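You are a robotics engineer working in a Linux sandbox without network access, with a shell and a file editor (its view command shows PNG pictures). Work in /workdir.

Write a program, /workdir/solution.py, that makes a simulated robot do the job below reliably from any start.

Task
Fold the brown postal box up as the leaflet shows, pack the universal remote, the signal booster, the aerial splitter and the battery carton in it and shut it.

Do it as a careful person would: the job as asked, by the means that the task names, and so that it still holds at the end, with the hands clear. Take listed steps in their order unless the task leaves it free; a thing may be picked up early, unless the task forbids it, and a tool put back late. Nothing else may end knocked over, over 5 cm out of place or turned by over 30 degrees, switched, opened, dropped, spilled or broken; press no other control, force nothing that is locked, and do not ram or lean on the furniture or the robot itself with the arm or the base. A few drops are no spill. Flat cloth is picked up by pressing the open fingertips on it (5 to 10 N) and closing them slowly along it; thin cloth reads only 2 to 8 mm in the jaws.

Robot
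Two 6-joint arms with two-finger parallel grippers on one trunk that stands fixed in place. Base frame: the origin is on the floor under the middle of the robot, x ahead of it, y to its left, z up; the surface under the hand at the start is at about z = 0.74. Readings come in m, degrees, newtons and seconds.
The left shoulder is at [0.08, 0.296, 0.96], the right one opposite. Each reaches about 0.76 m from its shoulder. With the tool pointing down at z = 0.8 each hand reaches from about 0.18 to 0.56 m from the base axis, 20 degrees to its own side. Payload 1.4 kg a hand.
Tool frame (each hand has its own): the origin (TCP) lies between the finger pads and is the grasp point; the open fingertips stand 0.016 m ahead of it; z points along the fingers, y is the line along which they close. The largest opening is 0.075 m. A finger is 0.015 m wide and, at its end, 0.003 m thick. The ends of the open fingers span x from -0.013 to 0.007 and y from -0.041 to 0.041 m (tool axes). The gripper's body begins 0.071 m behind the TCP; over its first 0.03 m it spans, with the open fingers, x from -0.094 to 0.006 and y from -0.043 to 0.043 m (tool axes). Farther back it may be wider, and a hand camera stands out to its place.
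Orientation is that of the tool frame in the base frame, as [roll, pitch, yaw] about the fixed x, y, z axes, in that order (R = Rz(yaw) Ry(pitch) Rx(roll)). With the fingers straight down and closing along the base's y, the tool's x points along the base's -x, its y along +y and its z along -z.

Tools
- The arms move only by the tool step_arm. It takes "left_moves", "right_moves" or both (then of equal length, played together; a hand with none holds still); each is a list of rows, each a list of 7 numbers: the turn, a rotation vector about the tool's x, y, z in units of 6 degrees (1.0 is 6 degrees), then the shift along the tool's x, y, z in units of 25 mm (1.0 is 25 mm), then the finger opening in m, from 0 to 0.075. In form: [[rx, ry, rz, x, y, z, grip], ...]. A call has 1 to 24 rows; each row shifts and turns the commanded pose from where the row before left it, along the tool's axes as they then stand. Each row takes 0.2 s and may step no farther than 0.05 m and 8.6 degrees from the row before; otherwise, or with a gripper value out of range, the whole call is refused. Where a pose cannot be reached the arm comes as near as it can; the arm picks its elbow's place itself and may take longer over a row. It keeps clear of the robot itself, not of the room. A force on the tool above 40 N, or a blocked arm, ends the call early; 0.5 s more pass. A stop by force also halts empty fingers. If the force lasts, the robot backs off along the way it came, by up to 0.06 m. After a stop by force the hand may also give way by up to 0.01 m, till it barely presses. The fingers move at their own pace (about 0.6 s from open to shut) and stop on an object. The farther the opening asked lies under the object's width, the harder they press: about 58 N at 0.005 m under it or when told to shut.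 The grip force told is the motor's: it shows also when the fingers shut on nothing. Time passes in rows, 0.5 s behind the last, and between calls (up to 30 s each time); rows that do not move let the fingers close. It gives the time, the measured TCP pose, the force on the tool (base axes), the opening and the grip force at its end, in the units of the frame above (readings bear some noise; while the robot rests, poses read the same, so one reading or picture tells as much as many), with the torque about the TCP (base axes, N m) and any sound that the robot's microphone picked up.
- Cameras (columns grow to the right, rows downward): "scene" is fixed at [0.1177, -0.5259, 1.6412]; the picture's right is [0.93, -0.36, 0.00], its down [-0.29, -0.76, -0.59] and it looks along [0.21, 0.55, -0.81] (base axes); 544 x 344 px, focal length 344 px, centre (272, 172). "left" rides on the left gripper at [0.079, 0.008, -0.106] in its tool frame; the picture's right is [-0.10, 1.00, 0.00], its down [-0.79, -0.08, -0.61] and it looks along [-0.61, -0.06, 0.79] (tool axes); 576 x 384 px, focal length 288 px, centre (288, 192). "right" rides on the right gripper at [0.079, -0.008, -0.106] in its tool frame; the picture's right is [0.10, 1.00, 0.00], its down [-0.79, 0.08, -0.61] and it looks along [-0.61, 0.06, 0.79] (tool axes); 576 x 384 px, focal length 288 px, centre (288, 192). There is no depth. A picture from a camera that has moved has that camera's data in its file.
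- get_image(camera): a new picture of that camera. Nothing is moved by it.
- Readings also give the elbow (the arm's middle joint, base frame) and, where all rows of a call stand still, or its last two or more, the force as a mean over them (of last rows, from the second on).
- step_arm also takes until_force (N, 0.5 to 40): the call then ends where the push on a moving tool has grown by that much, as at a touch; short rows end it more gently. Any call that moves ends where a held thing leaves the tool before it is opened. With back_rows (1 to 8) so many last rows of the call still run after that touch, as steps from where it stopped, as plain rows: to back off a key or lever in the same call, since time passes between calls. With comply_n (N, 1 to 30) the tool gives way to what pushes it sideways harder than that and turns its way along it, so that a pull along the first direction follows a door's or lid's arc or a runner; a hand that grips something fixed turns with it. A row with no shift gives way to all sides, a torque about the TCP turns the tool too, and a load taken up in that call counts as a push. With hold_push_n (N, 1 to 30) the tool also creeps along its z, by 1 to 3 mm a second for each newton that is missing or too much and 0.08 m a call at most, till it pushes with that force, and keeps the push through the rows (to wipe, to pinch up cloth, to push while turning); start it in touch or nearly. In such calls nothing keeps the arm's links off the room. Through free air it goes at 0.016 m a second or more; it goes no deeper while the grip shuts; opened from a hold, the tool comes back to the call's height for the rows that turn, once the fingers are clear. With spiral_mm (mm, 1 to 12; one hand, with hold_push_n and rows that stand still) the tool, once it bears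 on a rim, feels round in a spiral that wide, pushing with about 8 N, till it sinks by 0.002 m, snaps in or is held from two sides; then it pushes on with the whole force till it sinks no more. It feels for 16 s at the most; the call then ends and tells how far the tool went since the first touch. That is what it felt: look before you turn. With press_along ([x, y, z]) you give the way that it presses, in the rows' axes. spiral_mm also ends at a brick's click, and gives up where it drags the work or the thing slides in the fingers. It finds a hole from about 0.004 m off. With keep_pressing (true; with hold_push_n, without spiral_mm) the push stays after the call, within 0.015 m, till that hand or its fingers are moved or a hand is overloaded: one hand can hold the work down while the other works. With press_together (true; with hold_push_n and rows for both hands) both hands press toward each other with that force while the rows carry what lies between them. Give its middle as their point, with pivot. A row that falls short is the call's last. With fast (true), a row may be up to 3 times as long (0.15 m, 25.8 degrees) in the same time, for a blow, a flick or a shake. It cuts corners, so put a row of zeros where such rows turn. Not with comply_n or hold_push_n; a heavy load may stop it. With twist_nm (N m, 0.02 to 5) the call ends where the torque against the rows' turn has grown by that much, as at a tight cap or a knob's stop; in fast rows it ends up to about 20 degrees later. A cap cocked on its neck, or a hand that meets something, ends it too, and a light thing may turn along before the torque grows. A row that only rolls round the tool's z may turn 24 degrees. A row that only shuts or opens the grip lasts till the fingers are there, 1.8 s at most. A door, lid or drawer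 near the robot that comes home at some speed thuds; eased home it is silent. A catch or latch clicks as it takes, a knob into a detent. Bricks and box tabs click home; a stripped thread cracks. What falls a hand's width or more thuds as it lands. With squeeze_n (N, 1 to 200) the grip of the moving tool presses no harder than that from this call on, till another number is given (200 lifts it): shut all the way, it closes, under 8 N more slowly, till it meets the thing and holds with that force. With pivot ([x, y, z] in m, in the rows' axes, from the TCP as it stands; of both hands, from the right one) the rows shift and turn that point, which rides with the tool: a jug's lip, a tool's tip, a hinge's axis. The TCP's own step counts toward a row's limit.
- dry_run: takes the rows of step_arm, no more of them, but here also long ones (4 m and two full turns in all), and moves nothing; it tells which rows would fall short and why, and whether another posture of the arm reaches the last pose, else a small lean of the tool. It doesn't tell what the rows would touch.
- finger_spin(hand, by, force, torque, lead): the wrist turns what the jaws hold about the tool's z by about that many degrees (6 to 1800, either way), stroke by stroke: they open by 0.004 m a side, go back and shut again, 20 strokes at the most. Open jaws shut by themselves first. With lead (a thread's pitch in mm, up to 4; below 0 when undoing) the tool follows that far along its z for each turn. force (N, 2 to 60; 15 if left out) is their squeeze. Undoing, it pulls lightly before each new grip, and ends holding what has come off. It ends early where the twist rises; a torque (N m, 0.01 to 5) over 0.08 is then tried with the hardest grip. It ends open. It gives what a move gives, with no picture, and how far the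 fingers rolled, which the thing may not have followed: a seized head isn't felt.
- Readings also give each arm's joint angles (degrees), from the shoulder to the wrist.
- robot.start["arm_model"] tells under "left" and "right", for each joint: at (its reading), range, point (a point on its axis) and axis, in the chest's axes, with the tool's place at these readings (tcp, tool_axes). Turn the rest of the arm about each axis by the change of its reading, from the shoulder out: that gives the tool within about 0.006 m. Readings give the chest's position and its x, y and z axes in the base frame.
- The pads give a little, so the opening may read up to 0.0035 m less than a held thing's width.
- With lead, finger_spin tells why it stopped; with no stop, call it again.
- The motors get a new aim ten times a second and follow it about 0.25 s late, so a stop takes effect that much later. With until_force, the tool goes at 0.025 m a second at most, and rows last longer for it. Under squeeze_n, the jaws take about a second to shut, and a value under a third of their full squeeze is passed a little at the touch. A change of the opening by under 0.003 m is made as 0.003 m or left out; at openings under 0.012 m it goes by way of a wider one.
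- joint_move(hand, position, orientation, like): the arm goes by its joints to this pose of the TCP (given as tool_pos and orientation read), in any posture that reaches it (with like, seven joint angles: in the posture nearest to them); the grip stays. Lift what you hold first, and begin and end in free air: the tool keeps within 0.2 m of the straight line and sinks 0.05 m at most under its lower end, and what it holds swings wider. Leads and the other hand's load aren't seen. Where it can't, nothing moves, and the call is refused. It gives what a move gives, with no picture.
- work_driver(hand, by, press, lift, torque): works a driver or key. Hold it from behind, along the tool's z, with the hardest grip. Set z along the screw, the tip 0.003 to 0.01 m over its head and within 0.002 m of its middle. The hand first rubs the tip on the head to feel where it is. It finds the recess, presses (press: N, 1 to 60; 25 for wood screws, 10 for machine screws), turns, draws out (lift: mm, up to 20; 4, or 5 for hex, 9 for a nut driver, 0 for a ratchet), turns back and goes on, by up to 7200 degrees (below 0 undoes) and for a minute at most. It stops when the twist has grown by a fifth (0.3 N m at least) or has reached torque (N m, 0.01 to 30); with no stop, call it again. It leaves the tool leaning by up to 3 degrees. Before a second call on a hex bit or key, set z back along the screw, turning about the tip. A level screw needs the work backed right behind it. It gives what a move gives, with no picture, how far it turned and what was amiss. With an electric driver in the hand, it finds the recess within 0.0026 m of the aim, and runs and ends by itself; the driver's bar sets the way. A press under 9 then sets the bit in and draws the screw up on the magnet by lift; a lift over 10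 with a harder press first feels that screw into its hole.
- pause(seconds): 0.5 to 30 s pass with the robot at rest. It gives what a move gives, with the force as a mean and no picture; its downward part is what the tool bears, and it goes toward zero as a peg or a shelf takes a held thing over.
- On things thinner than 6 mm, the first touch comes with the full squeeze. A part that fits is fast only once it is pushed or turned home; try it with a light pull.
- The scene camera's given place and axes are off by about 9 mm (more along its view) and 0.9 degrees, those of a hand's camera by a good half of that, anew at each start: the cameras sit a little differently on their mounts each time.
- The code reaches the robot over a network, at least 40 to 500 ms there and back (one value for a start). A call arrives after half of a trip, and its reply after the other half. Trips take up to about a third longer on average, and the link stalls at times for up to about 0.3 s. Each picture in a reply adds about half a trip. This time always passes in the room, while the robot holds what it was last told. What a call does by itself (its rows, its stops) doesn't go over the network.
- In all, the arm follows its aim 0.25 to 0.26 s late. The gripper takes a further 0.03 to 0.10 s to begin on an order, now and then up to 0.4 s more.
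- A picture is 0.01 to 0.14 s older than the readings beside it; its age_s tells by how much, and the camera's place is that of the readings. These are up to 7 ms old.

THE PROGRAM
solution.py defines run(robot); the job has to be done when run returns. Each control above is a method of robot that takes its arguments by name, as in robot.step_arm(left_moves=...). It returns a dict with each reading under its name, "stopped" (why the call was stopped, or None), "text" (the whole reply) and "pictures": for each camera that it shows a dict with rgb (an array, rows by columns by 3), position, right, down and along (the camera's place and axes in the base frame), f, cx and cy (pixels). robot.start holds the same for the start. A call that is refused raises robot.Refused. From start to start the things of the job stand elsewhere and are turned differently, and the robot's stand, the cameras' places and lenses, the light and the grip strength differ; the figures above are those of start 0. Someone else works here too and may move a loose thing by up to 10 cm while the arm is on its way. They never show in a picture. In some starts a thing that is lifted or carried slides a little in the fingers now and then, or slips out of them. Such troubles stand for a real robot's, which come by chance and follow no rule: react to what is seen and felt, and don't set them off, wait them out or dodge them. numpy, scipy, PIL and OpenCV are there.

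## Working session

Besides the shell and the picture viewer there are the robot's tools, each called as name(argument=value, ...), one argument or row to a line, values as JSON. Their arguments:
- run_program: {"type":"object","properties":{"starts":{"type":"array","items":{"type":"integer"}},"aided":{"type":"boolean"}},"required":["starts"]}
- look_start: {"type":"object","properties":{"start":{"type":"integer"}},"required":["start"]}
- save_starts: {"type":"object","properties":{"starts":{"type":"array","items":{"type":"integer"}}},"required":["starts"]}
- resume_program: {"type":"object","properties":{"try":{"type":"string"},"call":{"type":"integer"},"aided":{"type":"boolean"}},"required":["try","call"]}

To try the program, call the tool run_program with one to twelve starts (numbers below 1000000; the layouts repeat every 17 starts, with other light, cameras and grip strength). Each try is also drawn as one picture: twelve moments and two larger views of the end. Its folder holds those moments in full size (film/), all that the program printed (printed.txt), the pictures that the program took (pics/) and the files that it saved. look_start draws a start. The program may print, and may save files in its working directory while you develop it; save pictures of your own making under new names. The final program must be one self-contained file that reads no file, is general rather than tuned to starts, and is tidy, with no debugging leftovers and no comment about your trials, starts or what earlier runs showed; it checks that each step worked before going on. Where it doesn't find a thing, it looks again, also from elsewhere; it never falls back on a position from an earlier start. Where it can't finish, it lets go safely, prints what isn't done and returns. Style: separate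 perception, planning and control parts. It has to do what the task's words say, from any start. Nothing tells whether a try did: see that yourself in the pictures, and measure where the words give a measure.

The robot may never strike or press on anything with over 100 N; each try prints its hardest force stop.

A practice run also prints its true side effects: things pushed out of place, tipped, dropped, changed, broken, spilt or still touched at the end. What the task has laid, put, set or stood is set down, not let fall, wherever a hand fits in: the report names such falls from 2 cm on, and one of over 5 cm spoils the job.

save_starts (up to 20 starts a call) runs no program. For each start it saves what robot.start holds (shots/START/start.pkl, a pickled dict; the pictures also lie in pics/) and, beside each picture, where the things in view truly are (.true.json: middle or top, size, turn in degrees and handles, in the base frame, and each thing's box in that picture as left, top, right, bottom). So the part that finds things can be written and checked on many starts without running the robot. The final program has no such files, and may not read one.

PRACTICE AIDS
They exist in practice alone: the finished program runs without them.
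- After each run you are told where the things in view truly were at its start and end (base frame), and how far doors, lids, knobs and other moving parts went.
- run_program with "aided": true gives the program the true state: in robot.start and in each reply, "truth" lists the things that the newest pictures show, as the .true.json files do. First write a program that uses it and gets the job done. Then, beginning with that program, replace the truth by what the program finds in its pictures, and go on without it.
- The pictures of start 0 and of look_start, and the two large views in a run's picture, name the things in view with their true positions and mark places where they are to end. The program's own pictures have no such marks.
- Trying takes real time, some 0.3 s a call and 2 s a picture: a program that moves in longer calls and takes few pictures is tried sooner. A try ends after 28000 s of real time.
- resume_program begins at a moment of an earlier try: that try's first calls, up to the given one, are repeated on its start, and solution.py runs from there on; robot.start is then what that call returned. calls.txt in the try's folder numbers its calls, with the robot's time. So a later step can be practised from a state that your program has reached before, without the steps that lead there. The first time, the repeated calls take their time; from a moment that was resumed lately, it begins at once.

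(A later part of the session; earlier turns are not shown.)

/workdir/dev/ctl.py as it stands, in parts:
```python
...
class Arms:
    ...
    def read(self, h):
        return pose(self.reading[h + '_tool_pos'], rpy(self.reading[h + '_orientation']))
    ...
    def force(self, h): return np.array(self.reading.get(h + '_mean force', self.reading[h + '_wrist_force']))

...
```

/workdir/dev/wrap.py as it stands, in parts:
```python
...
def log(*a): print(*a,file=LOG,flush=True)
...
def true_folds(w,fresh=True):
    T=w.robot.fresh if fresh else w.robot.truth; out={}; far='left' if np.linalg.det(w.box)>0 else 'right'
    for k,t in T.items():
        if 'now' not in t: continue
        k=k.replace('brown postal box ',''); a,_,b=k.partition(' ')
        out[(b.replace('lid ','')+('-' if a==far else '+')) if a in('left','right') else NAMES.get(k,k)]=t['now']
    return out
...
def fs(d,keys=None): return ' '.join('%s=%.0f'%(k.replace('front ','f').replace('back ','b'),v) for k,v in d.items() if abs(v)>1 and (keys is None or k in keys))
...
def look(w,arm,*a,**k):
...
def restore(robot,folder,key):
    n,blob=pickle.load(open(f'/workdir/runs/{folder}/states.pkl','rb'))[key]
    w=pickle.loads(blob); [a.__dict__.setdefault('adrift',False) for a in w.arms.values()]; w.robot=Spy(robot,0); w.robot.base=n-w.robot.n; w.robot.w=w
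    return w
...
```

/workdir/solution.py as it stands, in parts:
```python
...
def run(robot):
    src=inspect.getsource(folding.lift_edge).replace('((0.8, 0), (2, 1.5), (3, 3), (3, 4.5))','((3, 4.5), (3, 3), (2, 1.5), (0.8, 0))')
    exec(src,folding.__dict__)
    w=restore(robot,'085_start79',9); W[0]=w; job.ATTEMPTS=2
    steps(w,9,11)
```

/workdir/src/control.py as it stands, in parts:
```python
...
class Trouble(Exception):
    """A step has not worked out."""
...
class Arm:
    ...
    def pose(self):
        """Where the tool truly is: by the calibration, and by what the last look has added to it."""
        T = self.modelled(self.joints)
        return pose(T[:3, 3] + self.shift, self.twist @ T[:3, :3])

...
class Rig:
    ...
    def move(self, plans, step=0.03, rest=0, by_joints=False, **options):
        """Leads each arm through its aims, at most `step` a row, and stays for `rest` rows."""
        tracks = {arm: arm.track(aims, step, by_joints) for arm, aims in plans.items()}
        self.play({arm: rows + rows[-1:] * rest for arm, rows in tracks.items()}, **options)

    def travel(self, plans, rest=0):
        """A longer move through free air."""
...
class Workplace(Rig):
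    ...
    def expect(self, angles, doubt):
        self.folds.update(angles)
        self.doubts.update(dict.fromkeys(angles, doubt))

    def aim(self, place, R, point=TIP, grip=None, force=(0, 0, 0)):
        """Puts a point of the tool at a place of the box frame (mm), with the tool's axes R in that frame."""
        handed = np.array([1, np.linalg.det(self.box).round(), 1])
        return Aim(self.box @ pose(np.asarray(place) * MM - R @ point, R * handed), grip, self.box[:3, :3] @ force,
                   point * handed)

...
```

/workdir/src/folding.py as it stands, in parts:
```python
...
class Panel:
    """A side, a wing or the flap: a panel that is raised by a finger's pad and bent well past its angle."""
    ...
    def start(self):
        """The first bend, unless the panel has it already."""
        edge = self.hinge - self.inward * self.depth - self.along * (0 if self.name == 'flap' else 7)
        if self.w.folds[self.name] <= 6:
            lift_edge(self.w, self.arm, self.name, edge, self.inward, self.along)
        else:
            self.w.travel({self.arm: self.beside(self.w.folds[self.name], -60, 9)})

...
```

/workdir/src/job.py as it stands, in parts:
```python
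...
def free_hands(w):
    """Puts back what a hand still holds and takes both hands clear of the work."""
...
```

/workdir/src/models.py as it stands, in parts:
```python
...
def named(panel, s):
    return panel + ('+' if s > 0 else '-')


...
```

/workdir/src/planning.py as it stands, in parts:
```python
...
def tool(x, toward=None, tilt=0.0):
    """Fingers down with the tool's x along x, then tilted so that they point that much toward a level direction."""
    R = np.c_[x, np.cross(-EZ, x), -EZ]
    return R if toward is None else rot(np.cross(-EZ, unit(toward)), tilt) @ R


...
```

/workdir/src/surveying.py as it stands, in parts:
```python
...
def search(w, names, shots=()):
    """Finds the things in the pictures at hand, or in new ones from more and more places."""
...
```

```bash
cd /workdir && grep -E "\] t" runs/099_start79/log.txt | awk '{print}' | grep -E "^\s+\[(25[1-4]|26[1-4]|29[6-9]|30[6-9]|31[6-9]|32[6-9]|35[2-5]|36[2-5])\]" | cut -c1-150; echo; sed -n 1,400p runs/089_start204/calls.txt | sed -n 300,330p | cut -c1-220
```

```text
  [251] t421 fold_lid_panel/start 10  r p[ 291.8 -203.8   13.4] F[ 6.  2. 37.] o74.2   
  [252] t422 fold_lid_panel/start 1  r p[ 291.8 -203.7   13.7] F[ 6.  2. 36.] o74.2   
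  [253] t425 fold_lid_panel/start 12  r p[ 318.7 -203.1   19.1] F[-1. -0.  8.] o26.6   
  [254] t427 fold_lid_panel/start 8  r p[ 341.6 -205.8   48.6] F[-4. -0.  1.] o74.9   
  [261] t435 fold_lid_panel/start 10  r p[ 292.4 -203.1   13.8] F[ 7.  3. 38.] o74.2   
  [262] t436 fold_lid_panel/start 1  r p[ 292.4 -203.1   13.8] F[ 6.  3. 39.] o74.2   
  [263] t439 fold_lid_panel/start 12  r p[ 312.8 -202.7   21.4] F[-3. -2.  8.] o38.9   
  [264] t442 fold_lid_panel/start 8  r p[ 342.1 -204.2   48.8] F[-4. -2.  1.] o74.9   
  [296] t492 fold_lid_panel/start 10  r p[ 529.9 -206.    14.4] F[-5.  2. 26.] o73.8   
  [297] t493 fold_lid_panel/start 2  r p[ 530.2 -206.    13.9] F[-8.  0. 28.] o73.8   
  [298] t496 fold_lid_panel/start 12  r p[ 509.9 -203.3   23.6] F[ 2.  0. 14.] o27.7   
  [299] t498 fold_lid_panel/start 9  r p[ 490.7 -206.6   52.3] F[ 4.  1. -2.] o74.9   
  [306] t506 fold_lid_panel/start 10  r p[ 527.6 -206.6   14.1] F[-8.  1. 25.] o74.2   
  [307] t507 fold_lid_panel/start 2  r p[ 527.9 -206.2   13.5] F[-6.  0. 29.] o74.2   
  [308] t511 fold_lid_panel/start 12  r p[ 502.1 -204.    22.1] F[ 2.  1. 15.] o19.4   
  [309] t513 fold_lid_panel/start 9  r p[ 484.8 -204.9   53.6] F[ 4.  1. -2.] o74.9   
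  [316] t521 fold_lid_panel/start 9  r p[ 518.7 -203.9   14. ] F[-7. -0. 25.] o74.2   
  [317] t522 fold_lid_panel/start 2  r p[ 518.6 -204.1   13.3] F[-5.  1. 29.] o73.8   
  [318] t527 fold_lid_panel/start 12  r p[ 488.2 -203.2   19.6] F[-2.  2. 16.] o8.6   
  [319] t529 fold_lid_panel/start 9  r p[ 476.6 -202.6   53. ] F[ 3.  2. -1.] o74.9   
  [326] t537 fold_lid_panel/start 8  r p[ 516.  -204.8   13.6] F[-8. -1. 23.] o74.2   
  [327] t538 fold_lid_panel/start 2  r p[ 515.9 -204.7   12.8] F[-6. -0. 29.] o74.2   
  [328] t542 fold_lid_panel/start 12  r p[ 501.  -202.6   26.8] F[ 2.  0. 18.] o51.5 G6   
  [329] t544 fold_lid_panel/start 9  r p[ 475.1 -203.5   52.8] F[ 3.  1. -2.] o74.5   
  [352] t579 fold_lid_panel/start 8  r p[ 386.2 -276.5   14.8] F[-0.  8. 30.] o73.8   
  [353] t580 fold_lid_panel/start 1  r p[ 386.4 -276.6   14.5] F[-1.  8. 30.] o73.8   
  [354] t583 fold_lid_panel/start 12  r p[ 386.9 -255.3   21.6] F[-3. -3. 13.] o38.2   
  [355] t585 fold_lid_panel/start 8  r p[ 386.8 -228.7   49.2] F[-3. -2.  1.] o74.9   
  [362] t593 fold_lid_panel/start 8  r p[ 386.  -275.2   14.6] F[ 1.  8. 30.] o73.8   
  [363] t594 fold_lid_panel/start 1  r p[ 386.1 -275.2   14.8] F[ 1.  8. 30.] o73.8   
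  [364] t597 fold_lid_panel/start 12  r p[ 387.  -256.3   21.9] F[-3. -3. 11.] o38.5   
  [365] t599 fold_lid_panel/start 8  r p[ 386.5 -228.1   49.2] F[-4. -2.  1.] o74.5   

300 537.0 s step_arm
301 538.1 s step_arm
302 539.8 s step_arm
303 540.0 s get_image
304 543.0 s step_arm
305 544.5 s step_arm
306 545.6 s step_arm
307 547.3 s step_arm
308 548.9 s step_arm
309 549.1 s get_image
310 550.7 s step_arm
311 550.9 s get_image
312 553.7 s step_arm
313 554.6 s step_arm
314 558.4 s step_arm
315 560.7 s step_arm
316 560.9 s get_image
317 563.2 s step_arm
318 564.8 s step_arm
319 565.0 s get_image
320 566.6 s step_arm
321 566.8 s get_image
322 569.6 s step_arm
323 570.5 s step_arm
324 574.2 s step_arm
325 576.7 s step_arm
326 576.9 s get_image
327 579.1 s step_arm
328 580.7 s step_arm
329 580.9 s get_image
330 582.5 s step_arm
--
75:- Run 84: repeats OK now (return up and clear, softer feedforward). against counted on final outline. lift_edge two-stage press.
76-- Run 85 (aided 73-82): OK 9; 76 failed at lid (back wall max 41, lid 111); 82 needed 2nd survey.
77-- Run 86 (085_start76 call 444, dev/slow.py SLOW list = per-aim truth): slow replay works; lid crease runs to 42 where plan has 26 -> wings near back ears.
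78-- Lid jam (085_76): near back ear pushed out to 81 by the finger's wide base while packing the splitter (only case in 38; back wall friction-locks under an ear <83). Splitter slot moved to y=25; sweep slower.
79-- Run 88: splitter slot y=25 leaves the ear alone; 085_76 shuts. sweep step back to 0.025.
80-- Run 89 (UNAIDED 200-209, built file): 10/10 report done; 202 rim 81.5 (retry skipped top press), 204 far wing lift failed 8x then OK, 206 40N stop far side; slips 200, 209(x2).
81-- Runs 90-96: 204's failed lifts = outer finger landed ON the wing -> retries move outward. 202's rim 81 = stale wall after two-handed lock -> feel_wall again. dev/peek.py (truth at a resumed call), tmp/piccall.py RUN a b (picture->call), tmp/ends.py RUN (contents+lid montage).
```

```bash
cd /workdir && sed -i 's/((3, 4.5), (3, 3), (2, 1.5), (0.8, 0))/((0.8, 3), (2, 3), (0.8, 0), (2, 0))/' solution.py && cat solution.py
```

```text
import sys; sys.path.insert(0,'/workdir/dev')
from wrap import *
import folding, inspect
def run(robot):
    src=inspect.getsource(folding.lift_edge).replace('((0.8, 0), (2, 1.5), (3, 3), (3, 4.5))','((0.8, 3), (2, 3), (0.8, 0), (2, 0))')
    exec(src,folding.__dict__)
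    w=restore(robot,'085_start79',9); W[0]=w; job.ATTEMPTS=2
    steps(w,9,11)
```

resume_program(
  try="085_start79",
  call=244,
  aided=true,
)

```text
start 79: the program ran to its end; ended at 638 s after 146 calls; force stops 0; side effects: none; picture: runs/100_start79/film.png
truly, at the start (base frame, m): brown postal box middle [0.387, -0.045, 0.741], turned 169.0 degrees; universal remote middle [0.417, 0.315, 0.749], turned 64.0 degrees; brown postal box inside top [0.387, -0.047, 0.743], turned 169.0 degrees; signal booster middle [0.233, -0.449, 0.751], turned -36.0 degrees; aerial splitter middle [0.513, -0.398, 0.748], turned 40.0 degrees; battery carton middle [0.239, 0.331, 0.748], turned 75.0 degrees; brown postal box right front ear middle [0.284, 0.084, 0.741], turned to -0.0 degrees (shut 90.0, open 0.0); brown postal box right side middle [0.263, -0.022, 0.741], turned to 0.0 degrees (shut 90.0, open 0.0); brown postal box front wall middle [0.407, 0.059, 0.741], turned to -0.0 degrees (shut 90.0, open 0.0); brown postal box wall top middle [0.412, 0.086, 0.741], turned to -0.0 degrees (shut 90.0, open 0.0); brown postal box inner wall middle [0.418, 0.113, 0.741], turned to -0.0 degrees (shut 90.0, open 0.0); brown postal box right back ear middle [0.244, -0.126, 0.741], turned to 0.0 degrees (shut 90.0, open 0.0); brown postal box back wall middle [0.367, -0.15, 0.741], turned to -0.0 degrees (shut 90.0, open 0.0); brown postal box right lid wing middle [0.234, -0.23, 0.741], turned to 0.0 degrees (shut 90.0, open 0.0); brown postal box lid middle [0.348, -0.249, 0.741], turned to 0.0 degrees (shut 90.0, open 0.0); brown postal box left back ear middle [0.491, -0.173, 0.741], turned to 0.0 degrees (shut 90.0, open 0.0)
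truly, at the end (base frame, m): brown postal box middle [0.414, 0.02, 0.742], turned 179.0 degrees; universal remote middle [0.417, 0.315, 0.749], turned 64.0 degrees; brown postal box inside top [0.414, 0.018, 0.743], turned 179.0 degrees; aerial splitter middle [0.513, -0.398, 0.748], turned 40.0 degrees; battery carton middle [0.239, 0.331, 0.748], turned 75.0 degrees; brown postal box back wall middle [0.411, -0.086, 0.742], turned to -0.0 degrees (shut 90.0, open 0.0); brown postal box lid flap middle [0.407, -0.273, 0.759], turned to 62.6 degrees (shut 90.0, open 0.0); brown postal box right back ear middle [0.338, -0.058, 0.766], turned to 86.4 degrees (shut 90.0, open 0.0); brown postal box lid middle [0.409, -0.187, 0.741], turned to 0.0 degrees (shut 90.0, open 0.0); brown postal box right lid wing middle [0.313, -0.188, 0.76], turned to 93.4 degrees (shut 90.0, open 0.0); brown postal box left back ear middle [0.486, -0.061, 0.766], turned to 88.2 degrees (shut 90.0, open 0.0); brown postal box left lid wing middle [0.504, -0.193, 0.76], turned to 97.1 degrees (shut 90.0, open 0.0); brown postal box right side middle [0.312, 0.022, 0.766], turned to 89.2 degrees (shut 90.0, open 0.0); brown postal box left side middle [0.515, 0.018, 0.766], turned to 89.2 degrees (shut 90.0, open 0.0); brown postal box wall top middle [0.415, 0.098, 0.791], turned to 90.3 degrees (shut 90.0, open 0.0); brown postal box inner wall middle [0.415, 0.095, 0.766], turned to 88.8 degrees (shut 90.0, open 0.0)
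truly, parts that move: brown postal box right front ear turns from 90 (shut) to 0 (open) degrees: -0 at the start, -0 to -0 on the way, -0 at the end; brown postal box right side turns from 90 (shut) to 0 (open) degrees: 0 at the start, 0 to 89.2 on the way, 89.2 at the end; brown postal box front wall turns from 90 (shut) to 0 (open) degrees: -0 at the start, -0 to 89.4 on the way, 89.4 at the end; brown postal box wall top turns from 90 (shut) to 0 (open) degrees: -0 at the start, -0 to 90.4 on the way, 90.3 at the end; brown postal box inner wall turns from 90 (shut) to 0 (open) degrees: -0 at the start, -0 to 88.8 on the way, 88.8 at the end; brown postal box right back ear turns from 90 (shut) to 0 (open) degrees: 0 at the start, 0 to 86.5 on the way, 86.4 at the end; brown postal box back wall turns from 90 (shut) to 0 (open) degrees: -0 at the start, -0 to -0 on the way, -0 at the end; brown postal box right lid wing turns from 90 (shut) to 0 (open) degrees: 0 at the start, 0 to 166.3 on the way, 93.4 at the end
OK 11 ["[311] folding the lid's far wing: the edge of the wing- does not come up"] bear+=86 bear-=88 side+=89 rim=90 inner=89 side-=89 front=89 flap=63 wing+=93 wing-=97
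```

```bash
cd /workdir && cat > tmp/lf.py <<'E'
import re,sys
for run in sys.argv[1:]:
    L=open(f'/workdir/runs/{run}/log.txt',errors='ignore').read().split('\n')
    for i,l in enumerate(L):
        if 'LOOK' in l and i+5<len(L) and all(('start' in L[i+j] or 'lift_edge' in L[i+j]) and 'LOOK' not in L[i+j] for j in (1,2,3,4)) and 'LOOK' in L[i+5]:
            P=[re.search(r'p\[(.*?)\] F\[(.*?)\] o(\S+)( G\d+)?',L[i+j]) for j in (1,2,3)]
            print(run,l.split()[0],'Fz',[p[2].split()[2] for p in P],'o',P[2][3],P[2][4] or '',re.search(r'dbox \[.*?\]',L[i+5])[0],re.findall(r'(?:wing.|flap)=\d+',L[i+5].split('| off')[0]))
E
python tmp/lf.py 099_start79 $(ls runs | tail -1)
```

```text
099_start79 [250] Fz ['37.', '36.', '8.'] o 26.6  dbox [0.9 1.8] []
099_start79 [260] Fz ['38.', '39.', '8.'] o 38.9  dbox [-0.3  1.9] ['wing+=12']
099_start79 [295] Fz ['26.', '28.', '14.'] o 27.7  dbox [ 3.7 -2.3] []
099_start79 [305] Fz ['25.', '29.', '15.'] o 19.4  dbox [ 4.8 -3.2] ['wing+=99']
099_start79 [315] Fz ['25.', '29.', '16.'] o 8.6  dbox [ 1.  -0.4] ['wing+=99']
099_start79 [325] Fz ['23.', '29.', '18.'] o 51.5  G6 dbox [ 1.7 -1.6] ['wing-=16', 'wing+=99']
099_start79 [351] Fz ['30.', '30.', '13.'] o 38.2  dbox [ 2.8 -0.1] ['wing+=99', 'wing-=96']
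099_start79 [361] Fz ['30.', '30.', '11.'] o 38.5  dbox [ 1.7 -2.7] ['flap=13', 'wing+=99', 'wing-=96']
100_start79 [250] Fz ['28.', '29.', '16.'] o 54.7  G5 dbox [-0.3  1.1] ['wing+=16']
100_start79 [276] Fz ['24.', '28.', '22.'] o 36.4  dbox [ 0.9 -1.1] ['wing+=94']
100_start79 [286] Fz ['26.', '29.', '19.'] o 23.8  dbox [ 2.  -1.4] ['wing+=94']
100_start79 [296] Fz ['23.', '29.', '21.'] o 40.0  dbox [ 1.3 -1.2] ['wing+=94']
100_start79 [306] Fz ['26.', '30.', '16.'] o 36.4  dbox [ 2.  -1.7] ['wing+=94']
100_start79 [335] Fz ['24.', '30.', '22.'] o 40.3  dbox [ 1.3 -0.9] ['wing-=3', 'wing+=93']
100_start79 [345] Fz ['26.', '29.', '18.'] o 50.8  G6 dbox [ 1.1 -1.4] ['wing-=15']
100_start79 [371] Fz ['28.', '30.', '18.'] o 52.2  G7 dbox [0.6 0.1] ['flap=16', 'wing+=93', 'wing-=97']
```

```bash
cd /workdir
cat src/control.py; cat dev/slow.py
```

```text
from perception import *

# ======================================================================================================================
# Control
# ======================================================================================================================


class Trouble(Exception):
    """A step has not worked out."""


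class Aim:
    """A wanted tool pose in the base frame, with the opening and the force that a point of the tool is to exert."""

    def __init__(self, T, grip=None, force=(0, 0, 0), point=TIP):
        self.T, self.grip, self.force, self.point = T, grip, np.array(force, float), point


class Arm:
    """One arm's readings, its calibration, and the pose that it was last told."""

    def __init__(self, name, start):
        self.name = name
        self.update(start)
        self.commanded, self.grip, self.adrift = self.read, OPEN, False
        self.given_mount = self.mount = inv(self.read) @ Shot(name, start['pictures'][name]).camera
        self.offsets, self.gains, self.hidden = np.zeros(6), np.ones(3), None
        self.shift, self.twist = vec(), np.eye(3)

    def update(self, reading):
        own = {key[len(self.name) + 1:]: value for key, value in reading.items() if key.startswith(self.name)}
        self.read = pose(own['tool_pos'], Rotation.from_euler('xyz', own['orientation'], degrees=True).as_matrix())
        self.joints = inverse(self.name, self.read)
        if self.joints is None:
            self.joints = np.delete(own['joint angles'], 2)
        self.opening, self.force = own['opening'], np.array(own.get('mean force', own['wrist_force']))

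    def modelled(self, joints):
        return forward(self.name, joints + self.offsets + sag(self.name, joints))

    def pose(self):
        """Where the tool truly is: by the calibration, and by what the last look has added to it."""
        T = self.modelled(self.joints)
        return pose(T[:3, 3] + self.shift, self.twist @ T[:3, :3])

    def command(self, aim):
        """The pose to command so that the soft joints put the tool at the aim and exert its force there."""
        T = pose(aim.T[:3, 3] - self.shift, self.twist.T @ aim.T[:3, :3])
        q = inverse(self.name, T)
        if q is None:
            raise Trouble(f'the {self.name} arm cannot reach {T[:3, 3].round(2)}')
        torque = jacobian(self.name, q).T @ np.r_[aim.force, np.cross(T[:3, :3] @ aim.point, aim.force)]
        q = q - self.offsets - sag(self.name, q) + np.degrees(torque / JOINT_STIFFNESS)
        return forward(self.name, np.clip(q, JOINT_LIMITS[:, 0] + 1.5, JOINT_LIMITS[:, 1] - 1.5))

    def within_reach(self, T):
        """The pose, moved toward the shoulder if the arm would have to stretch out for it."""
        out = unit((T[:3, 3] - shoulder(self.name)) * [1, 1, 0])
        for nearer in (shifted(T, -back * out) for back in np.arange(0, 0.15, 0.01)):
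            q = inverse(self.name, nearer)
            if q is not None and q[2] > JOINT_LIMITS[2, 0] + 12:
                return nearer
        return T

    def track(self, aims, step, by_joints):
        """The rows' poses and openings that lead through the aims."""
        rows, last, grip = [], self.commanded, self.grip
        for aim in aims if isinstance(aims, list) else [aims]:
            T, before, grip = self.command(aim), grip, grip if aim.grip is None else aim.grip
            a, b = inverse(self.name, last), inverse(self.name, T)
            if b is None:
                raise Trouble(f'the {self.name} arm cannot reach {T[:3, 3].round(2)}')
            for count in range(1, 200):
                shares = np.arange(count + 1) / count
                way = [forward(self.name, a + t * (b - a)) if by_joints and a is not None else blend(last, T, t)
                       for t in shares]
                if all(distance <= step and angle <= 8 for distance, angle in map(gap, way, way[1:])):
                    break
            rows += [(P, before + t * (grip - before) if grip else 0) for P, t in zip(way[1:], shares[1:])]
            last = T
        return rows

    def row(self, T, grip):
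        """The step_arm row toward a pose."""
        distance, angle = gap(self.commanded, T)
        T = blend(self.commanded, T, 1 / max(1, distance / 0.049, angle / 8.5))
        D = inv(self.commanded) @ T
        self.commanded, self.grip = T, float(np.clip(grip, 0, OPEN))
        return [*(log_rot(D[:3, :3]) / 6).tolist(), *(D[:3, 3] / 0.025).tolist(), self.grip]


class Rig:
    """The robot: moves both arms and takes pictures."""

    def __init__(self, robot):
        self.robot = robot
        self.arms = {name: Arm(name, robot.start) for name in SIDE}
        self.clicks, self.carrying, self.grasp = 0, None, None

    def other(self, arm):
        return self.arms['left' if arm.name == 'right' else 'right']

    def note(self, reading):
        self.clicks += reading['text'].count('click')
        for arm in self.arms.values():
            arm.update(reading)
        return reading

    def play(self, tracks, **options):
        """Plays {arm: [(pose, opening), ...]}, a row for each."""
        count = max(len(track) for track in tracks.values())
        tracks = {arm: track + track[-1:] * (count - len(track)) for arm, track in tracks.items()}
        done = 0
        while done < count:
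            rows = {arm.name + '_moves': [arm.row(*row) for row in track[done:done + 24]]
                    for arm, track in tracks.items()}
            reading = self.note(self.robot.step_arm(**rows, **options))
            short = re.search(r'(left|right) hand out of reach.*?row (\d+).*?short by ([\d.]+) m and ([\d.]+)',
                              reading['text'])
            if reading['stopped']:
                for arm in self.arms.values():      # a stop leaves both arms where they are, so both are led on again
                    tracks.setdefault(arm, [(arm.commanded, arm.grip)] * count)
                    arm.commanded, arm.adrift = arm.read, True
                if 'held thing' not in reading['stopped']:
                    raise Trouble(reading['stopped'])
                if self.carrying:
                    raise Trouble(f'the {self.carrying} slipped out of the fingers')
                row = re.search(r'row (\d+)', reading['stopped'])
                done = min(done + max(1, int(row.group(1)) - 1 if row else 1), count - 1)
            elif short:
                done += int(short.group(2))
                for arm, track in tracks.items():
                    arm.commanded, arm.adrift = track[done - 1][0], True
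                if float(short.group(3)) > 0.006 or float(short.group(4)) > 3:
                    self.arms[short.group(1)].commanded = self.arms[short.group(1)].read
                    raise Trouble(f'the {short.group(1)} arm cannot take a pose')
            else:
                done += 24

    def anchor(self, arm):
        """After a stop the rows go on from a pose that is only roughly known; a move by the joints sets it anew."""
        T = arm.commanded
        angles = Rotation.from_matrix(T[:3, :3]).as_euler('xyz', degrees=True)
        try:
            self.note(self.robot.joint_move(hand=arm.name, position=T[:3, 3].tolist(), orientation=angles.tolist(),
                                            like=np.insert(arm.joints, 2, 0).tolist()))
            arm.adrift = False
        except self.robot.Refused:
            pass

    def move(self, plans, step=0.03, rest=0, by_joints=False, **options):
        """Leads each arm through its aims, at most `step` a row, and stays for `rest` rows."""
        tracks = {arm: arm.track(aims, step, by_joints) for arm, aims in plans.items()}
        self.play({arm: rows + rows[-1:] * rest for arm, rows in tracks.items()}, **options)

    def travel(self, plans, rest=0):
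        """A longer move through free air."""
        for arm in plans:
            arm.shift, arm.twist = vec(), np.eye(3)
        self.move(plans, step=0.045, rest=rest, by_joints=True)
        for arm in plans:
            if arm.adrift:
                self.anchor(arm)

    def rise(self, *arms, height=0.11):
        poses = {arm: arm.pose() for arm in arms}
        self.move({arm: Aim(arm.within_reach(shifted(T, vec(z=max(0, TABLE + height - T[2, 3])))))
                   for arm, T in poses.items()})

    def withdraw(self):
        """Loosens the jaws and draws each hand back along its fingers; a shut one holds the work down till last."""
        self.play({arm: [(arm.commanded, arm.opening + 0.012 * (arm.opening > 0.001))] * 3
                   for arm in self.arms.values()})
        for arm in sorted(self.arms.values(), key=lambda arm: -arm.opening):
            T = arm.pose()
            if T[2, 3] < TABLE + 0.19:
                back = arm.within_reach(T @ pose(vec(z=-0.06), np.eye(3)))
                self.move({arm: [Aim(T), Aim(back)]}, step=0.012, squeeze_n=200)

    def shoot(self, arm):
        shot = Shot(arm.name, self.robot.get_image(camera=arm.name)['pictures'][arm.name], arm.given_mount)
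        if shot.joints is None:
            shot.joints = arm.joints
        arm.joints = shot.joints
        return self.located(shot)

    def located(self, shot):
        """The shot with its camera's pose and colours by the calibration."""
        arm = self.arms[shot.name]
        shot.camera, shot.gains = arm.modelled(shot.joints) @ arm.mount, arm.gains
        if arm.hidden is not None:
            shot.hidden = arm.hidden if arm.opening > OPEN - 0.004 else filled_in(arm.hidden)
        return shot


class Workplace(Rig):
    """The robot with what it knows of the table, the box and the things."""

    def __init__(self, robot):
        super().__init__(robot)
        self.box = self.front_hand = self.lid_hand = self.far_place = self.near_place = None
        self.edge = self.table = self.leaflet = None
        self.folds, self.doubts = dict(FLAT), dict(FLAT)
        self.places, self.packed = {}, []

    def expect(self, angles, doubt):
        self.folds.update(angles)
        self.doubts.update(dict.fromkeys(angles, doubt))

    def aim(self, place, R, point=TIP, grip=None, force=(0, 0, 0)):
        """Puts a point of the tool at a place of the box frame (mm), with the tool's axes R in that frame."""
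        handed = np.array([1, np.linalg.det(self.box).round(), 1])
        return Aim(self.box @ pose(np.asarray(place) * MM - R @ point, R * handed), grip, self.box[:3, :3] @ force,
                   point * handed)

    def look(self, arm, guesses=({},), slide=(0.003, 1.0), leeway=0.6):
        """Brings the box's place, its folds and the arm's pose up to date by a picture from that hand."""
        shot, reaches = self.shoot(arm), (36, 28, 20, 10, 5, 3) if slide[0] > 0.005 else (20, 10, 5, 3)
        fit = max((OutlineFit(shot, shot.camera, self.box, {**self.folds, **guess}, self.doubts, slide, (0.0015, 0.4),
                              reaches) for guess in guesses), key=lambda fit: fit.merit)
        self.fit = fit
        if fit.against > max(15, leeway * fit.support):
            raise Trouble('the box is not where, or not as, it was last seen')
        if fit.support >= 12:
            seen, modelled = fit.camera @ inv(arm.mount), shot.camera @ inv(arm.mount)
            arm.shift, arm.twist = seen[:3, 3] - modelled[:3, 3], seen[:3, :3] @ modelled[:3, :3].T
            self.box, self.folds, shot.camera = fit.box, fit.folds, fit.camera
            self.doubts = {name: doubt and max(doubt, 1.5) for name, doubt in fit.doubts.items()}
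        return shot
"""Splits the moves of some functions into single aims and logs the true folds after each."""
from wrap import *
import control
_move=Rig.move; SLOW=[]
def move(w,plans,step=0.03,rest=0,by_joints=False,**o):
    who=traceback.extract_stack()[-2].name
    if who not in SLOW or len(plans)>1: return _move(w,plans,step,rest,by_joints,**o)
    (arm,aims),=plans.items(); aims=aims if isinstance(aims,list) else [aims]
    for i,a in enumerate(aims):
        _move(w,{arm:a},step,rest if i==len(aims)-1 else 0,by_joints,**o)
        tf={}
        for cam in (w.front_hand.name,'scene'):
            if not all(k in tf for k in('back','lid')):
                q=w.robot.get_image(camera=cam); tf.update(true_folds(w))
        log('     TRUE',who,i,fs(tf,['back','lid','wing+','wing-','back ear+','back ear-','flap']))
Rig.move=move
```

```bash
cd /workdir && cat > dev/liftx.py <<'E'
"""lift_edge with trial parameters: TRIALS = [(dip, outward, squeeze, extra push)], PICS = pictures during the pinch."""
from wrap import *
import folding
TRIALS=[]; PICS=[False]
def lift_edge(w, arm, name, edge, inward, along, top=24):
    def at(roll, opening, grip, force, z=3, inset=72):
        R = tool(along, -inward, roll)
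        return w.aim(edge + inward * (inset - outward) + vec(z=z), R, pad(R, -inward, (opening + 3) * MM), grip * MM,
                     vec(z=-force))
    def pic(tag):
        if PICS[0]:
            q=w.robot.get_image(camera=arm.name); cv2.imwrite(f'x{n}_{tag}.png',q['pictures'][arm.name]['rgb'][...,::-1])
            P=inv(w.box)@arm.pose()
            log('    PIC',tag,fs(true_folds(w),[name]),'o%.1f'%(arm.opening*1000),'tcp',P[:3,3]/MM,'y',P[:3,1]*100,'F',arm.force)
    rows = [(-3.4, 73, 72), (-2.8, 71, 69), (-2.2, 70, 66), (-1.6, 70, 63), (-1, 70, 60), (0, 70, 57),
            (2, 70, 0), (5, 69, 0)]
    rows += [(roll, 69 - roll ** 2 / 150, 0) for roll in np.linspace(5, top, int(top / 4.5))[1:]]
    for n,(dip, outward, squeeze, extra) in enumerate(TRIALS):
        w.travel({arm: at(-3, 75, 75, 0, 75, 74)})
        for z in (16, 10):
            w.move({arm: at(-3, 75, 75, 0, z, 74)}, rest=2)
            w.look(arm)
        w.move({arm: [at(-3, 75, 75, 0, inset=74), at(-4 - dip, 75, 75, 20, inset=74)]}, step=0.004)
        push = 29 + extra + np.clip(21 - arm.force[2], -9, 5)
        w.move({arm: at(-4 - dip, 75, 75, push, inset=74)}, step=0.004)
        pic('a')
        way = [at(roll - dip * (1 - roll / top), opening - outward, max(grip - outward, 0), push)
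               for roll, opening, grip in rows]
        if PICS[0]:
            for tag,part in zip('bcde',(way[:3],way[3:6],way[6:8],way[8:])):
                w.move({arm: part}, squeeze_n=squeeze); pic(tag)
        else: w.move({arm: way}, squeeze_n=squeeze)
        slipped = arm.opening < 0.05; o=arm.opening
        w.move({arm: [at(top, 70, 75, push / 2, 3, 70), at(top, 75, 75, 0, 3, 70), at(top - 5, 75, 75, 0, 12, 68),
                      at(20, 75, 75, 0, 22, 70), at(28, 75, 75, 0, 20, 100)]}, rest=2, squeeze_n=200)
        w.expect({name: 0}, 5)
        w.look(arm, [{name: angle} for angle in (0, 12, 26)], slide=(0.008, 2.0) if slipped else (0.002, 0.7))
        print(name,TRIALS[n],'o%.0f'%(o*1000),fs(true_folds(w),[name]))
        if w.folds[name] > (9 if slipped else 6):
            return
    raise Trouble(f'the edge of the {name} does not come up')
folding.lift_edge=lift_edge
E
cat > solution.py <<'E'
import sys; sys.path.insert(0,'/workdir/dev')
from liftx import *
def run(robot):
    TRIALS[:]=[(0.8,0,15,0),(2,0,15,0)]; PICS[0]=True
    w=restore(robot,'085_start79',10); W[0]=w
    try: folding.Panel(w,'wing-',w.lid_hand,vec(-96.8,238),vec(1),41.6,EY).start()
    except Trouble as e: print(e)
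E
```

```text
(no output)
```

resume_program(
  try="085_start79",
  call=270,
  aided=true,
)

```text
start 79: the program ran to its end; ended at 469 s after 18 calls; force stops 0; side effects: none; picture: runs/101_start79/film.png
truly, at the start (base frame, m): brown postal box middle [0.387, -0.045, 0.741], turned 169.0 degrees; universal remote middle [0.417, 0.315, 0.749], turned 64.0 degrees; brown postal box inside top [0.387, -0.047, 0.743], turned 169.0 degrees; signal booster middle [0.233, -0.449, 0.751], turned -36.0 degrees; aerial splitter middle [0.513, -0.398, 0.748], turned 40.0 degrees; battery carton middle [0.239, 0.331, 0.748], turned 75.0 degrees; brown postal box right front ear middle [0.284, 0.084, 0.741], turned to -0.0 degrees (shut 90.0, open 0.0); brown postal box right side middle [0.263, -0.022, 0.741], turned to 0.0 degrees (shut 90.0, open 0.0); brown postal box front wall middle [0.407, 0.059, 0.741], turned to -0.0 degrees (shut 90.0, open 0.0); brown postal box wall top middle [0.412, 0.086, 0.741], turned to -0.0 degrees (shut 90.0, open 0.0); brown postal box inner wall middle [0.418, 0.113, 0.741], turned to -0.0 degrees (shut 90.0, open 0.0); brown postal box right back ear middle [0.244, -0.126, 0.741], turned to 0.0 degrees (shut 90.0, open 0.0); brown postal box back wall middle [0.367, -0.15, 0.741], turned to -0.0 degrees (shut 90.0, open 0.0); brown postal box right lid wing middle [0.234, -0.23, 0.741], turned to 0.0 degrees (shut 90.0, open 0.0); brown postal box lid middle [0.348, -0.249, 0.741], turned to 0.0 degrees (shut 90.0, open 0.0); brown postal box left back ear middle [0.491, -0.173, 0.741], turned to 0.0 degrees (shut 90.0, open 0.0)
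truly, at the end (base frame, m): brown postal box middle [0.413, 0.018, 0.742], turned 179.0 degrees; universal remote middle [0.417, 0.315, 0.749], turned 64.0 degrees; brown postal box inside top [0.413, 0.016, 0.743], turned 179.0 degrees; aerial splitter middle [0.513, -0.398, 0.748], turned 40.0 degrees; battery carton middle [0.239, 0.331, 0.748], turned 75.0 degrees; brown postal box left lid wing middle [0.525, -0.194, 0.747], turned to 15.8 degrees (shut 90.0, open 0.0); brown postal box lid middle [0.409, -0.189, 0.741], turned to 0.1 degrees (shut 90.0, open 0.0); brown postal box back wall middle [0.411, -0.088, 0.742], turned to -0.1 degrees (shut 90.0, open 0.0); brown postal box lid flap middle [0.408, -0.286, 0.742], turned to 0.1 degrees (shut 90.0, open 0.0); brown postal box right back ear middle [0.337, -0.061, 0.766], turned to 86.5 degrees (shut 90.0, open 0.0); brown postal box left back ear middle [0.486, -0.062, 0.766], turned to 88.4 degrees (shut 90.0, open 0.0); brown postal box right lid wing middle [0.313, -0.191, 0.76], turned to 93.1 degrees (shut 90.0, open 0.0); brown postal box right side middle [0.311, 0.02, 0.766], turned to 89.2 degrees (shut 90.0, open 0.0); brown postal box left side middle [0.515, 0.017, 0.766], turned to 89.2 degrees (shut 90.0, open 0.0); brown postal box wall top middle [0.414, 0.097, 0.791], turned to 90.4 degrees (shut 90.0, open 0.0); brown postal box inner wall middle [0.414, 0.093, 0.766], turned to 88.8 degrees (shut 90.0, open 0.0)
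truly, parts that move: brown postal box right front ear turns from 90 (shut) to 0 (open) degrees: -0 at the start, -0 to -0 on the way, -0 at the end; brown postal box right side turns from 90 (shut) to 0 (open) degrees: 0 at the start, 0 to 89.2 on the way, 89.2 at the end; brown postal box front wall turns from 90 (shut) to 0 (open) degrees: -0 at the start, -0 to 89.4 on the way, 89.4 at the end; brown postal box wall top turns from 90 (shut) to 0 (open) degrees: -0 at the start, -0 to 90.4 on the way, 90.4 at the end; brown postal box inner wall turns from 90 (shut) to 0 (open) degrees: -0 at the start, -0 to 88.8 on the way, 88.8 at the end; brown postal box right back ear turns from 90 (shut) to 0 (open) degrees: 0 at the start, 0 to 86.5 on the way, 86.5 at the end; brown postal box back wall turns from 90 (shut) to 0 (open) degrees: -0 at the start, -0.1 to -0 on the way, -0.1 at the end; brown postal box right lid wing turns from 90 (shut) to 0 (open) degrees: 0 at the start, 0 to 165.8 on the way, 93.1 at the end
wing- (0.8, 0, 15, 0) o55 wing-=16
```

```bash
cd /workdir && grep -E "PIC|\] t" runs/101_start79/log.txt | cut -c1-160; python - <<'E'
import cv2,glob,numpy as np
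fs=sorted(glob.glob('/workdir/runs/101_start79/x0_*.png'))
im=[cv2.resize(cv2.imread(f)[90:260,130:450],None,fx=2,fy=2,interpolation=cv2.INTER_CUBIC) for f in fs]
im.append(np.zeros_like(im[0]))
cv2.imwrite('/workdir/tmp/v.png',np.vstack([np.hstack(im[i:i+2]) for i in (0,2,4)]))
E
```

```text
  [271] t454 start 5  r p[ 524.4 -205.3   91. ] F[-5. -1. -0.] o74.5   
  [272] t455 start 4  r p[ 519.  -207.6   34. ] F[-1.  1.  2.] o74.5   
  [274] t457 start 3  r p[ 517.7 -210.6   25.4] F[-5. -1.  1.] o74.5   
  [276] t459 start 9  r p[ 520.2 -209.7   14.1] F[-3.  0. 23.] o73.8   
  [277] t461 start 3  r p[ 520.  -210.    12.4] F[-5.  1. 29.] o73.8   
    PIC a  o73.8 tcp [-106.6  230.5   14.2] y [99.7 -0.7  7.4] F [-4.6  0.6 29. ]
  [279] t462 start 3  r p[ 521.2 -209.8   11.7] F[ 3.  2. 26.] o67.7   
    PIC b  o67.7 tcp [-107.5  230.3   13.2] y [99.9 -0.4  3.8] F [ 3.4  1.5 25.7]
  [281] t463 start 3  r p[ 517.7 -208.9   12.8] F[ 3.  1. 26.] o61.6 G14   
    PIC c wing-=3 o61.6 tcp [-103.9  229.6   14.1] y [100.   -0.3   1.6] F [ 2.6  1.1 26.5]
  [283] t464 start 2  r p[ 514.8 -208.    16.1] F[ 2.  2. 27.] o61.2 G13   
    PIC d wing-=11 o61.2 tcp [-100.6  228.9   16.7] y [99.8 -0.2 -6.6] F [ 1.6  1.8 26.6]
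  [285] t466 start 4  r p[ 502.7 -207.4   26.6] F[ 3. -1. 20.] o54.7 G8   
    PIC e wing-=40 o54.7 tcp [-88.1 228.9  24.4] y [ 91.8  -1.  -39.7] F [ 3.3 -1.  19.5]
  [287] t469 start 9  r p[ 479.8 -207.6   53.9] F[ 3.  1. -3.] o74.9   
```

View /workdir/tmp/v.png

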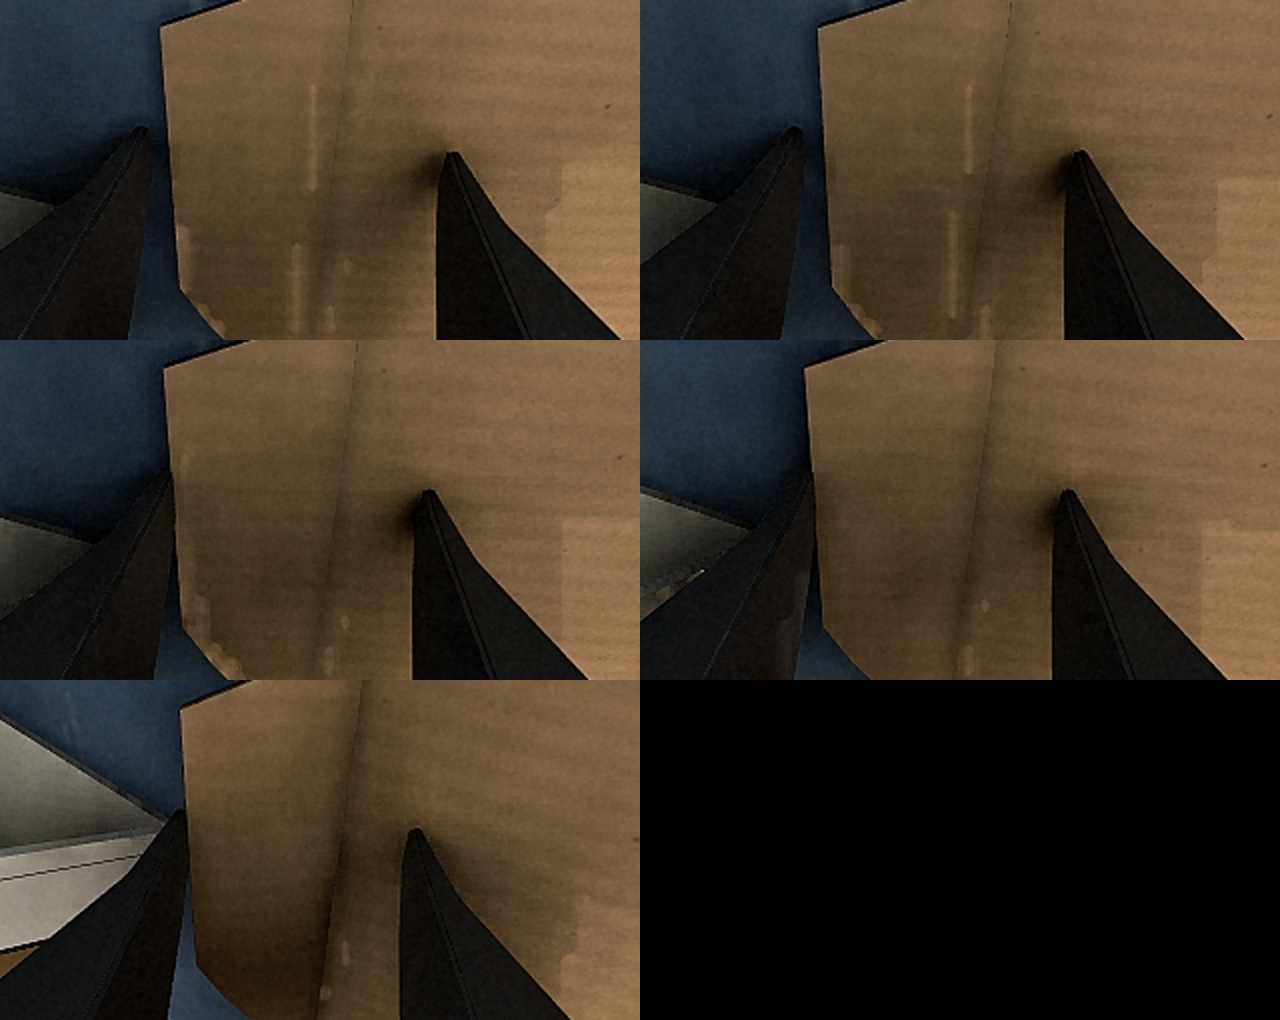

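```bash
cd /workdir && cat > dev/pinch.py <<'E'
"""Repeated small pinches (no crease) to compare row designs."""
from wrap import *
import folding
A=[(-3.4, 73, 72), (-2.8, 71, 69), (-2.2, 70, 66), (-1.6, 70, 63), (-1, 70, 60), (0, 70, 57),(2, 70, 0), (5, 69, 0)]
B=[r for r in A[:6]+[(0.8,70,54),(1.6,70,51)] for _ in (0,1)]+[(3,70,0),(5,69,0)]
C=[r for r in [(-3.4,73,75),(-2.7,72,72),(-2,71,69),(-1.3,70,66),(-.6,70,63),(0.1,70,60),(.8,70,57),(1.5,70,54)] for _ in (0,1)]+[(3,70,0),(5,69,0)]
DES=dict(A=A,B=B,C=C)
def pinch(w, arm, name, edge, inward, along, des, dip, outward, squeeze=15, top=24):
    def at(roll, opening, grip, force, z=3, inset=72):
        R = tool(along, -inward, roll)
        return w.aim(edge + inward * (inset - outward) + vec(z=z), R, pad(R, -inward, (opening + 3) * MM), grip * MM,
                     vec(z=-force))
    w.travel({arm: at(-3, 75, 75, 0, 75, 74)})
    for z in (16, 10):
        w.move({arm: at(-3, 75, 75, 0, z, 74)}, rest=2)
        w.look(arm,slide=(0.005,1.5))
    w.move({arm: [at(-3, 75, 75, 0, inset=74), at(-4 - dip, 75, 75, 20, inset=74)]}, step=0.004)
    push = 29 + np.clip(21 - arm.force[2], -9, 5)
    w.move({arm: at(-4 - dip, 75, 75, push, inset=74)}, step=0.004)
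    way = [at(roll - dip * (1 - roll / top), opening, grip, push) for roll, opening, grip in DES[des]]
    w.move({arm: way}, squeeze_n=squeeze)
    o=arm.opening; q=w.robot.get_image(camera=arm.name); a=true_folds(w).get(name,-9)
    w.move({arm: [at(3, 70, 75, push / 2, 3, 70), at(3, 75, 75, 0, 3, 70), at(0, 75, 75, 0, 20, 72)]}, rest=2, squeeze_n=200)
    return '%s d%.1f w%.1f: o%.0f a%.0f'%(des,dip,outward,o*1000,a)
def series(w,s,trials):
    W[0]=w; out=[]
    for t in trials:
        try: out.append(pinch(w,w.lid_hand,named('wing',s),vec(s*96.8,238)-vec(-s)*41.6-EY*7,vec(-s),EY,*t))
        except Trouble as e: out.append(f'{t} {e}'); free_hands(w)
        log('TRIAL',out[-1])
    print(' | '.join(out))
E
cat > solution.py <<'E'
import sys; sys.path.insert(0,'/workdir/dev')
from pinch import *
def run(robot):
    w=restore(robot,'085_start79',10)
    series(w,-1,[(d,dip,o) for o in (0,2.5) for dip in (0.8,-0.5,2) for d in 'ABC'])
E
```

```text
(no output)
```

resume_program(
  try="085_start79",
  call=270,
  aided=true,
)

```text
start 79: the program ran to its end; ended at 686 s after 180 calls; force stops 0; side effects: none; picture: runs/102_start79/film.png
truly, at the start (base frame, m): brown postal box middle [0.387, -0.045, 0.741], turned 169.0 degrees; universal remote middle [0.417, 0.315, 0.749], turned 64.0 degrees; brown postal box inside top [0.387, -0.047, 0.743], turned 169.0 degrees; signal booster middle [0.233, -0.449, 0.751], turned -36.0 degrees; aerial splitter middle [0.513, -0.398, 0.748], turned 40.0 degrees; battery carton middle [0.239, 0.331, 0.748], turned 75.0 degrees; brown postal box right front ear middle [0.284, 0.084, 0.741], turned to -0.0 degrees (shut 90.0, open 0.0); brown postal box right side middle [0.263,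 -0.022, 0.741], turned to 0.0 degrees (shut 90.0, open 0.0); brown postal box front wall middle [0.407, 0.059, 0.741], turned to -0.0 degrees (shut 90.0, open 0.0); brown postal box wall top middle [0.412, 0.086, 0.741], turned to -0.0 degrees (shut 90.0, open 0.0); brown postal box inner wall middle [0.418, 0.113, 0.741], turned to -0.0 degrees (shut 90.0, open 0.0); brown postal box right back ear middle [0.244, -0.126, 0.741], turned to 0.0 degrees (shut 90.0, open 0.0); brown postal box back wall middle [0.367, -0.15, 0.741], turned to -0.0 degrees (shut 90.0, open 0.0); brown postal box right lid wing middle [0.234, -0.23, 0.741], turned to 0.0 degrees (shut 90.0, open 0.0); brown postal box lid middle [0.348, -0.249, 0.741], turned to 0.0 degrees (shut 90.0, open 0.0); brown postal box left back ear middle [0.491, -0.173, 0.741], turned to 0.0 degrees (shut 90.0, open 0.0)
truly, at the end (base frame, m): brown postal box middle [0.42, 0.017, 0.742], turned -179.0 degrees; universal remote middle [0.417, 0.315, 0.749], turned 64.0 degrees; brown postal box inside top [0.421, 0.015, 0.743], turned -179.0 degrees; aerial splitter middle [0.513, -0.398, 0.748], turned 40.0 degrees; battery carton middle [0.239, 0.331, 0.748], turned 75.0 degrees; brown postal box left lid wing middle [0.539, -0.192, 0.742], turned to 0.5 degrees (shut 90.0, open 0.0); brown postal box right back ear middle [0.347, -0.064, 0.766], turned to 86.5 degrees (shut 90.0, open 0.0); brown postal box back wall middle [0.422, -0.089, 0.742], turned to -0.0 degrees (shut 90.0, open 0.0); brown postal box lid middle [0.423, -0.19, 0.741], turned to 0.0 degrees (shut 90.0, open 0.0); brown postal box lid flap middle [0.424, -0.287, 0.742], turned to 0.1 degrees (shut 90.0, open 0.0); brown postal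 box left back ear middle [0.496, -0.061, 0.766], turned to 88.4 degrees (shut 90.0, open 0.0); brown postal box right lid wing middle [0.327, -0.194, 0.76], turned to 93.1 degrees (shut 90.0, open 0.0); brown postal box right side middle [0.319, 0.016, 0.766], turned to 89.2 degrees (shut 90.0, open 0.0); brown postal box left side middle [0.522, 0.018, 0.766], turned to 89.2 degrees (shut 90.0, open 0.0); brown postal box wall top middle [0.42, 0.096, 0.791], turned to 90.3 degrees (shut 90.0, open 0.0); brown postal box front wall middle [0.419, 0.099, 0.766], turned to 89.4 degrees (shut 90.0, open 0.0)
truly, parts that move: brown postal box right front ear turns from 90 (shut) to 0 (open) degrees: -0 at the start, -0 to -0 on the way, -0 at the end; brown postal box right side turns from 90 (shut) to 0 (open) degrees: 0 at the start, 0 to 89.2 on the way, 89.2 at the end; brown postal box front wall turns from 90 (shut) to 0 (open) degrees: -0 at the start, -0 to 89.4 on the way, 89.4 at the end; brown postal box wall top turns from 90 (shut) to 0 (open) degrees: -0 at the start, -0 to 90.4 on the way, 90.3 at the end; brown postal box inner wall turns from 90 (shut) to 0 (open) degrees: -0 at the start, -0 to 88.8 on the way, 88.8 at the end; brown postal box right back ear turns from 90 (shut) to 0 (open) degrees: 0 at the start, 0 to 86.5 on the way, 86.5 at the end; brown postal box back wall turns from 90 (shut) to 0 (open) degrees: -0 at the start, -0.1 to -0 on the way, -0 at the end; brown postal box right lid wing turns from 90 (shut) to 0 (open) degrees: 0 at the start, 0 to 93.2 on the way, 93.1 at the end
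A d0.8 w0.0: o61 a11 | B d0.8 w0.0: o61 a11 | C d0.8 w0.0: o66 a12 | A d-0.5 w0.0: o66 a13 | B d-0.5 w0.0: o67 a12 | C d-0.5 w0.0: o44 a0 | A d2.0 w0.0: o58 a10 | B d2.0 w0.0: o60 a10 | C d2.0 w0.0: o63 a10 | A d0.8 w2.5: o61 a10 | B d0.8 w2.5: o62 a11 | C d0.8 w2.5: o65 a10 | A d-0.5 w2.5: o66 a13 | B d-0.5 w2.5: o66 a12 | C d-0.5 w2.5: o68 a12 | A d2.0 w2.5: o57 a10 | B d2.0 w2.5: o58 a10 | C d2.0 w2.5: o59 a8
```

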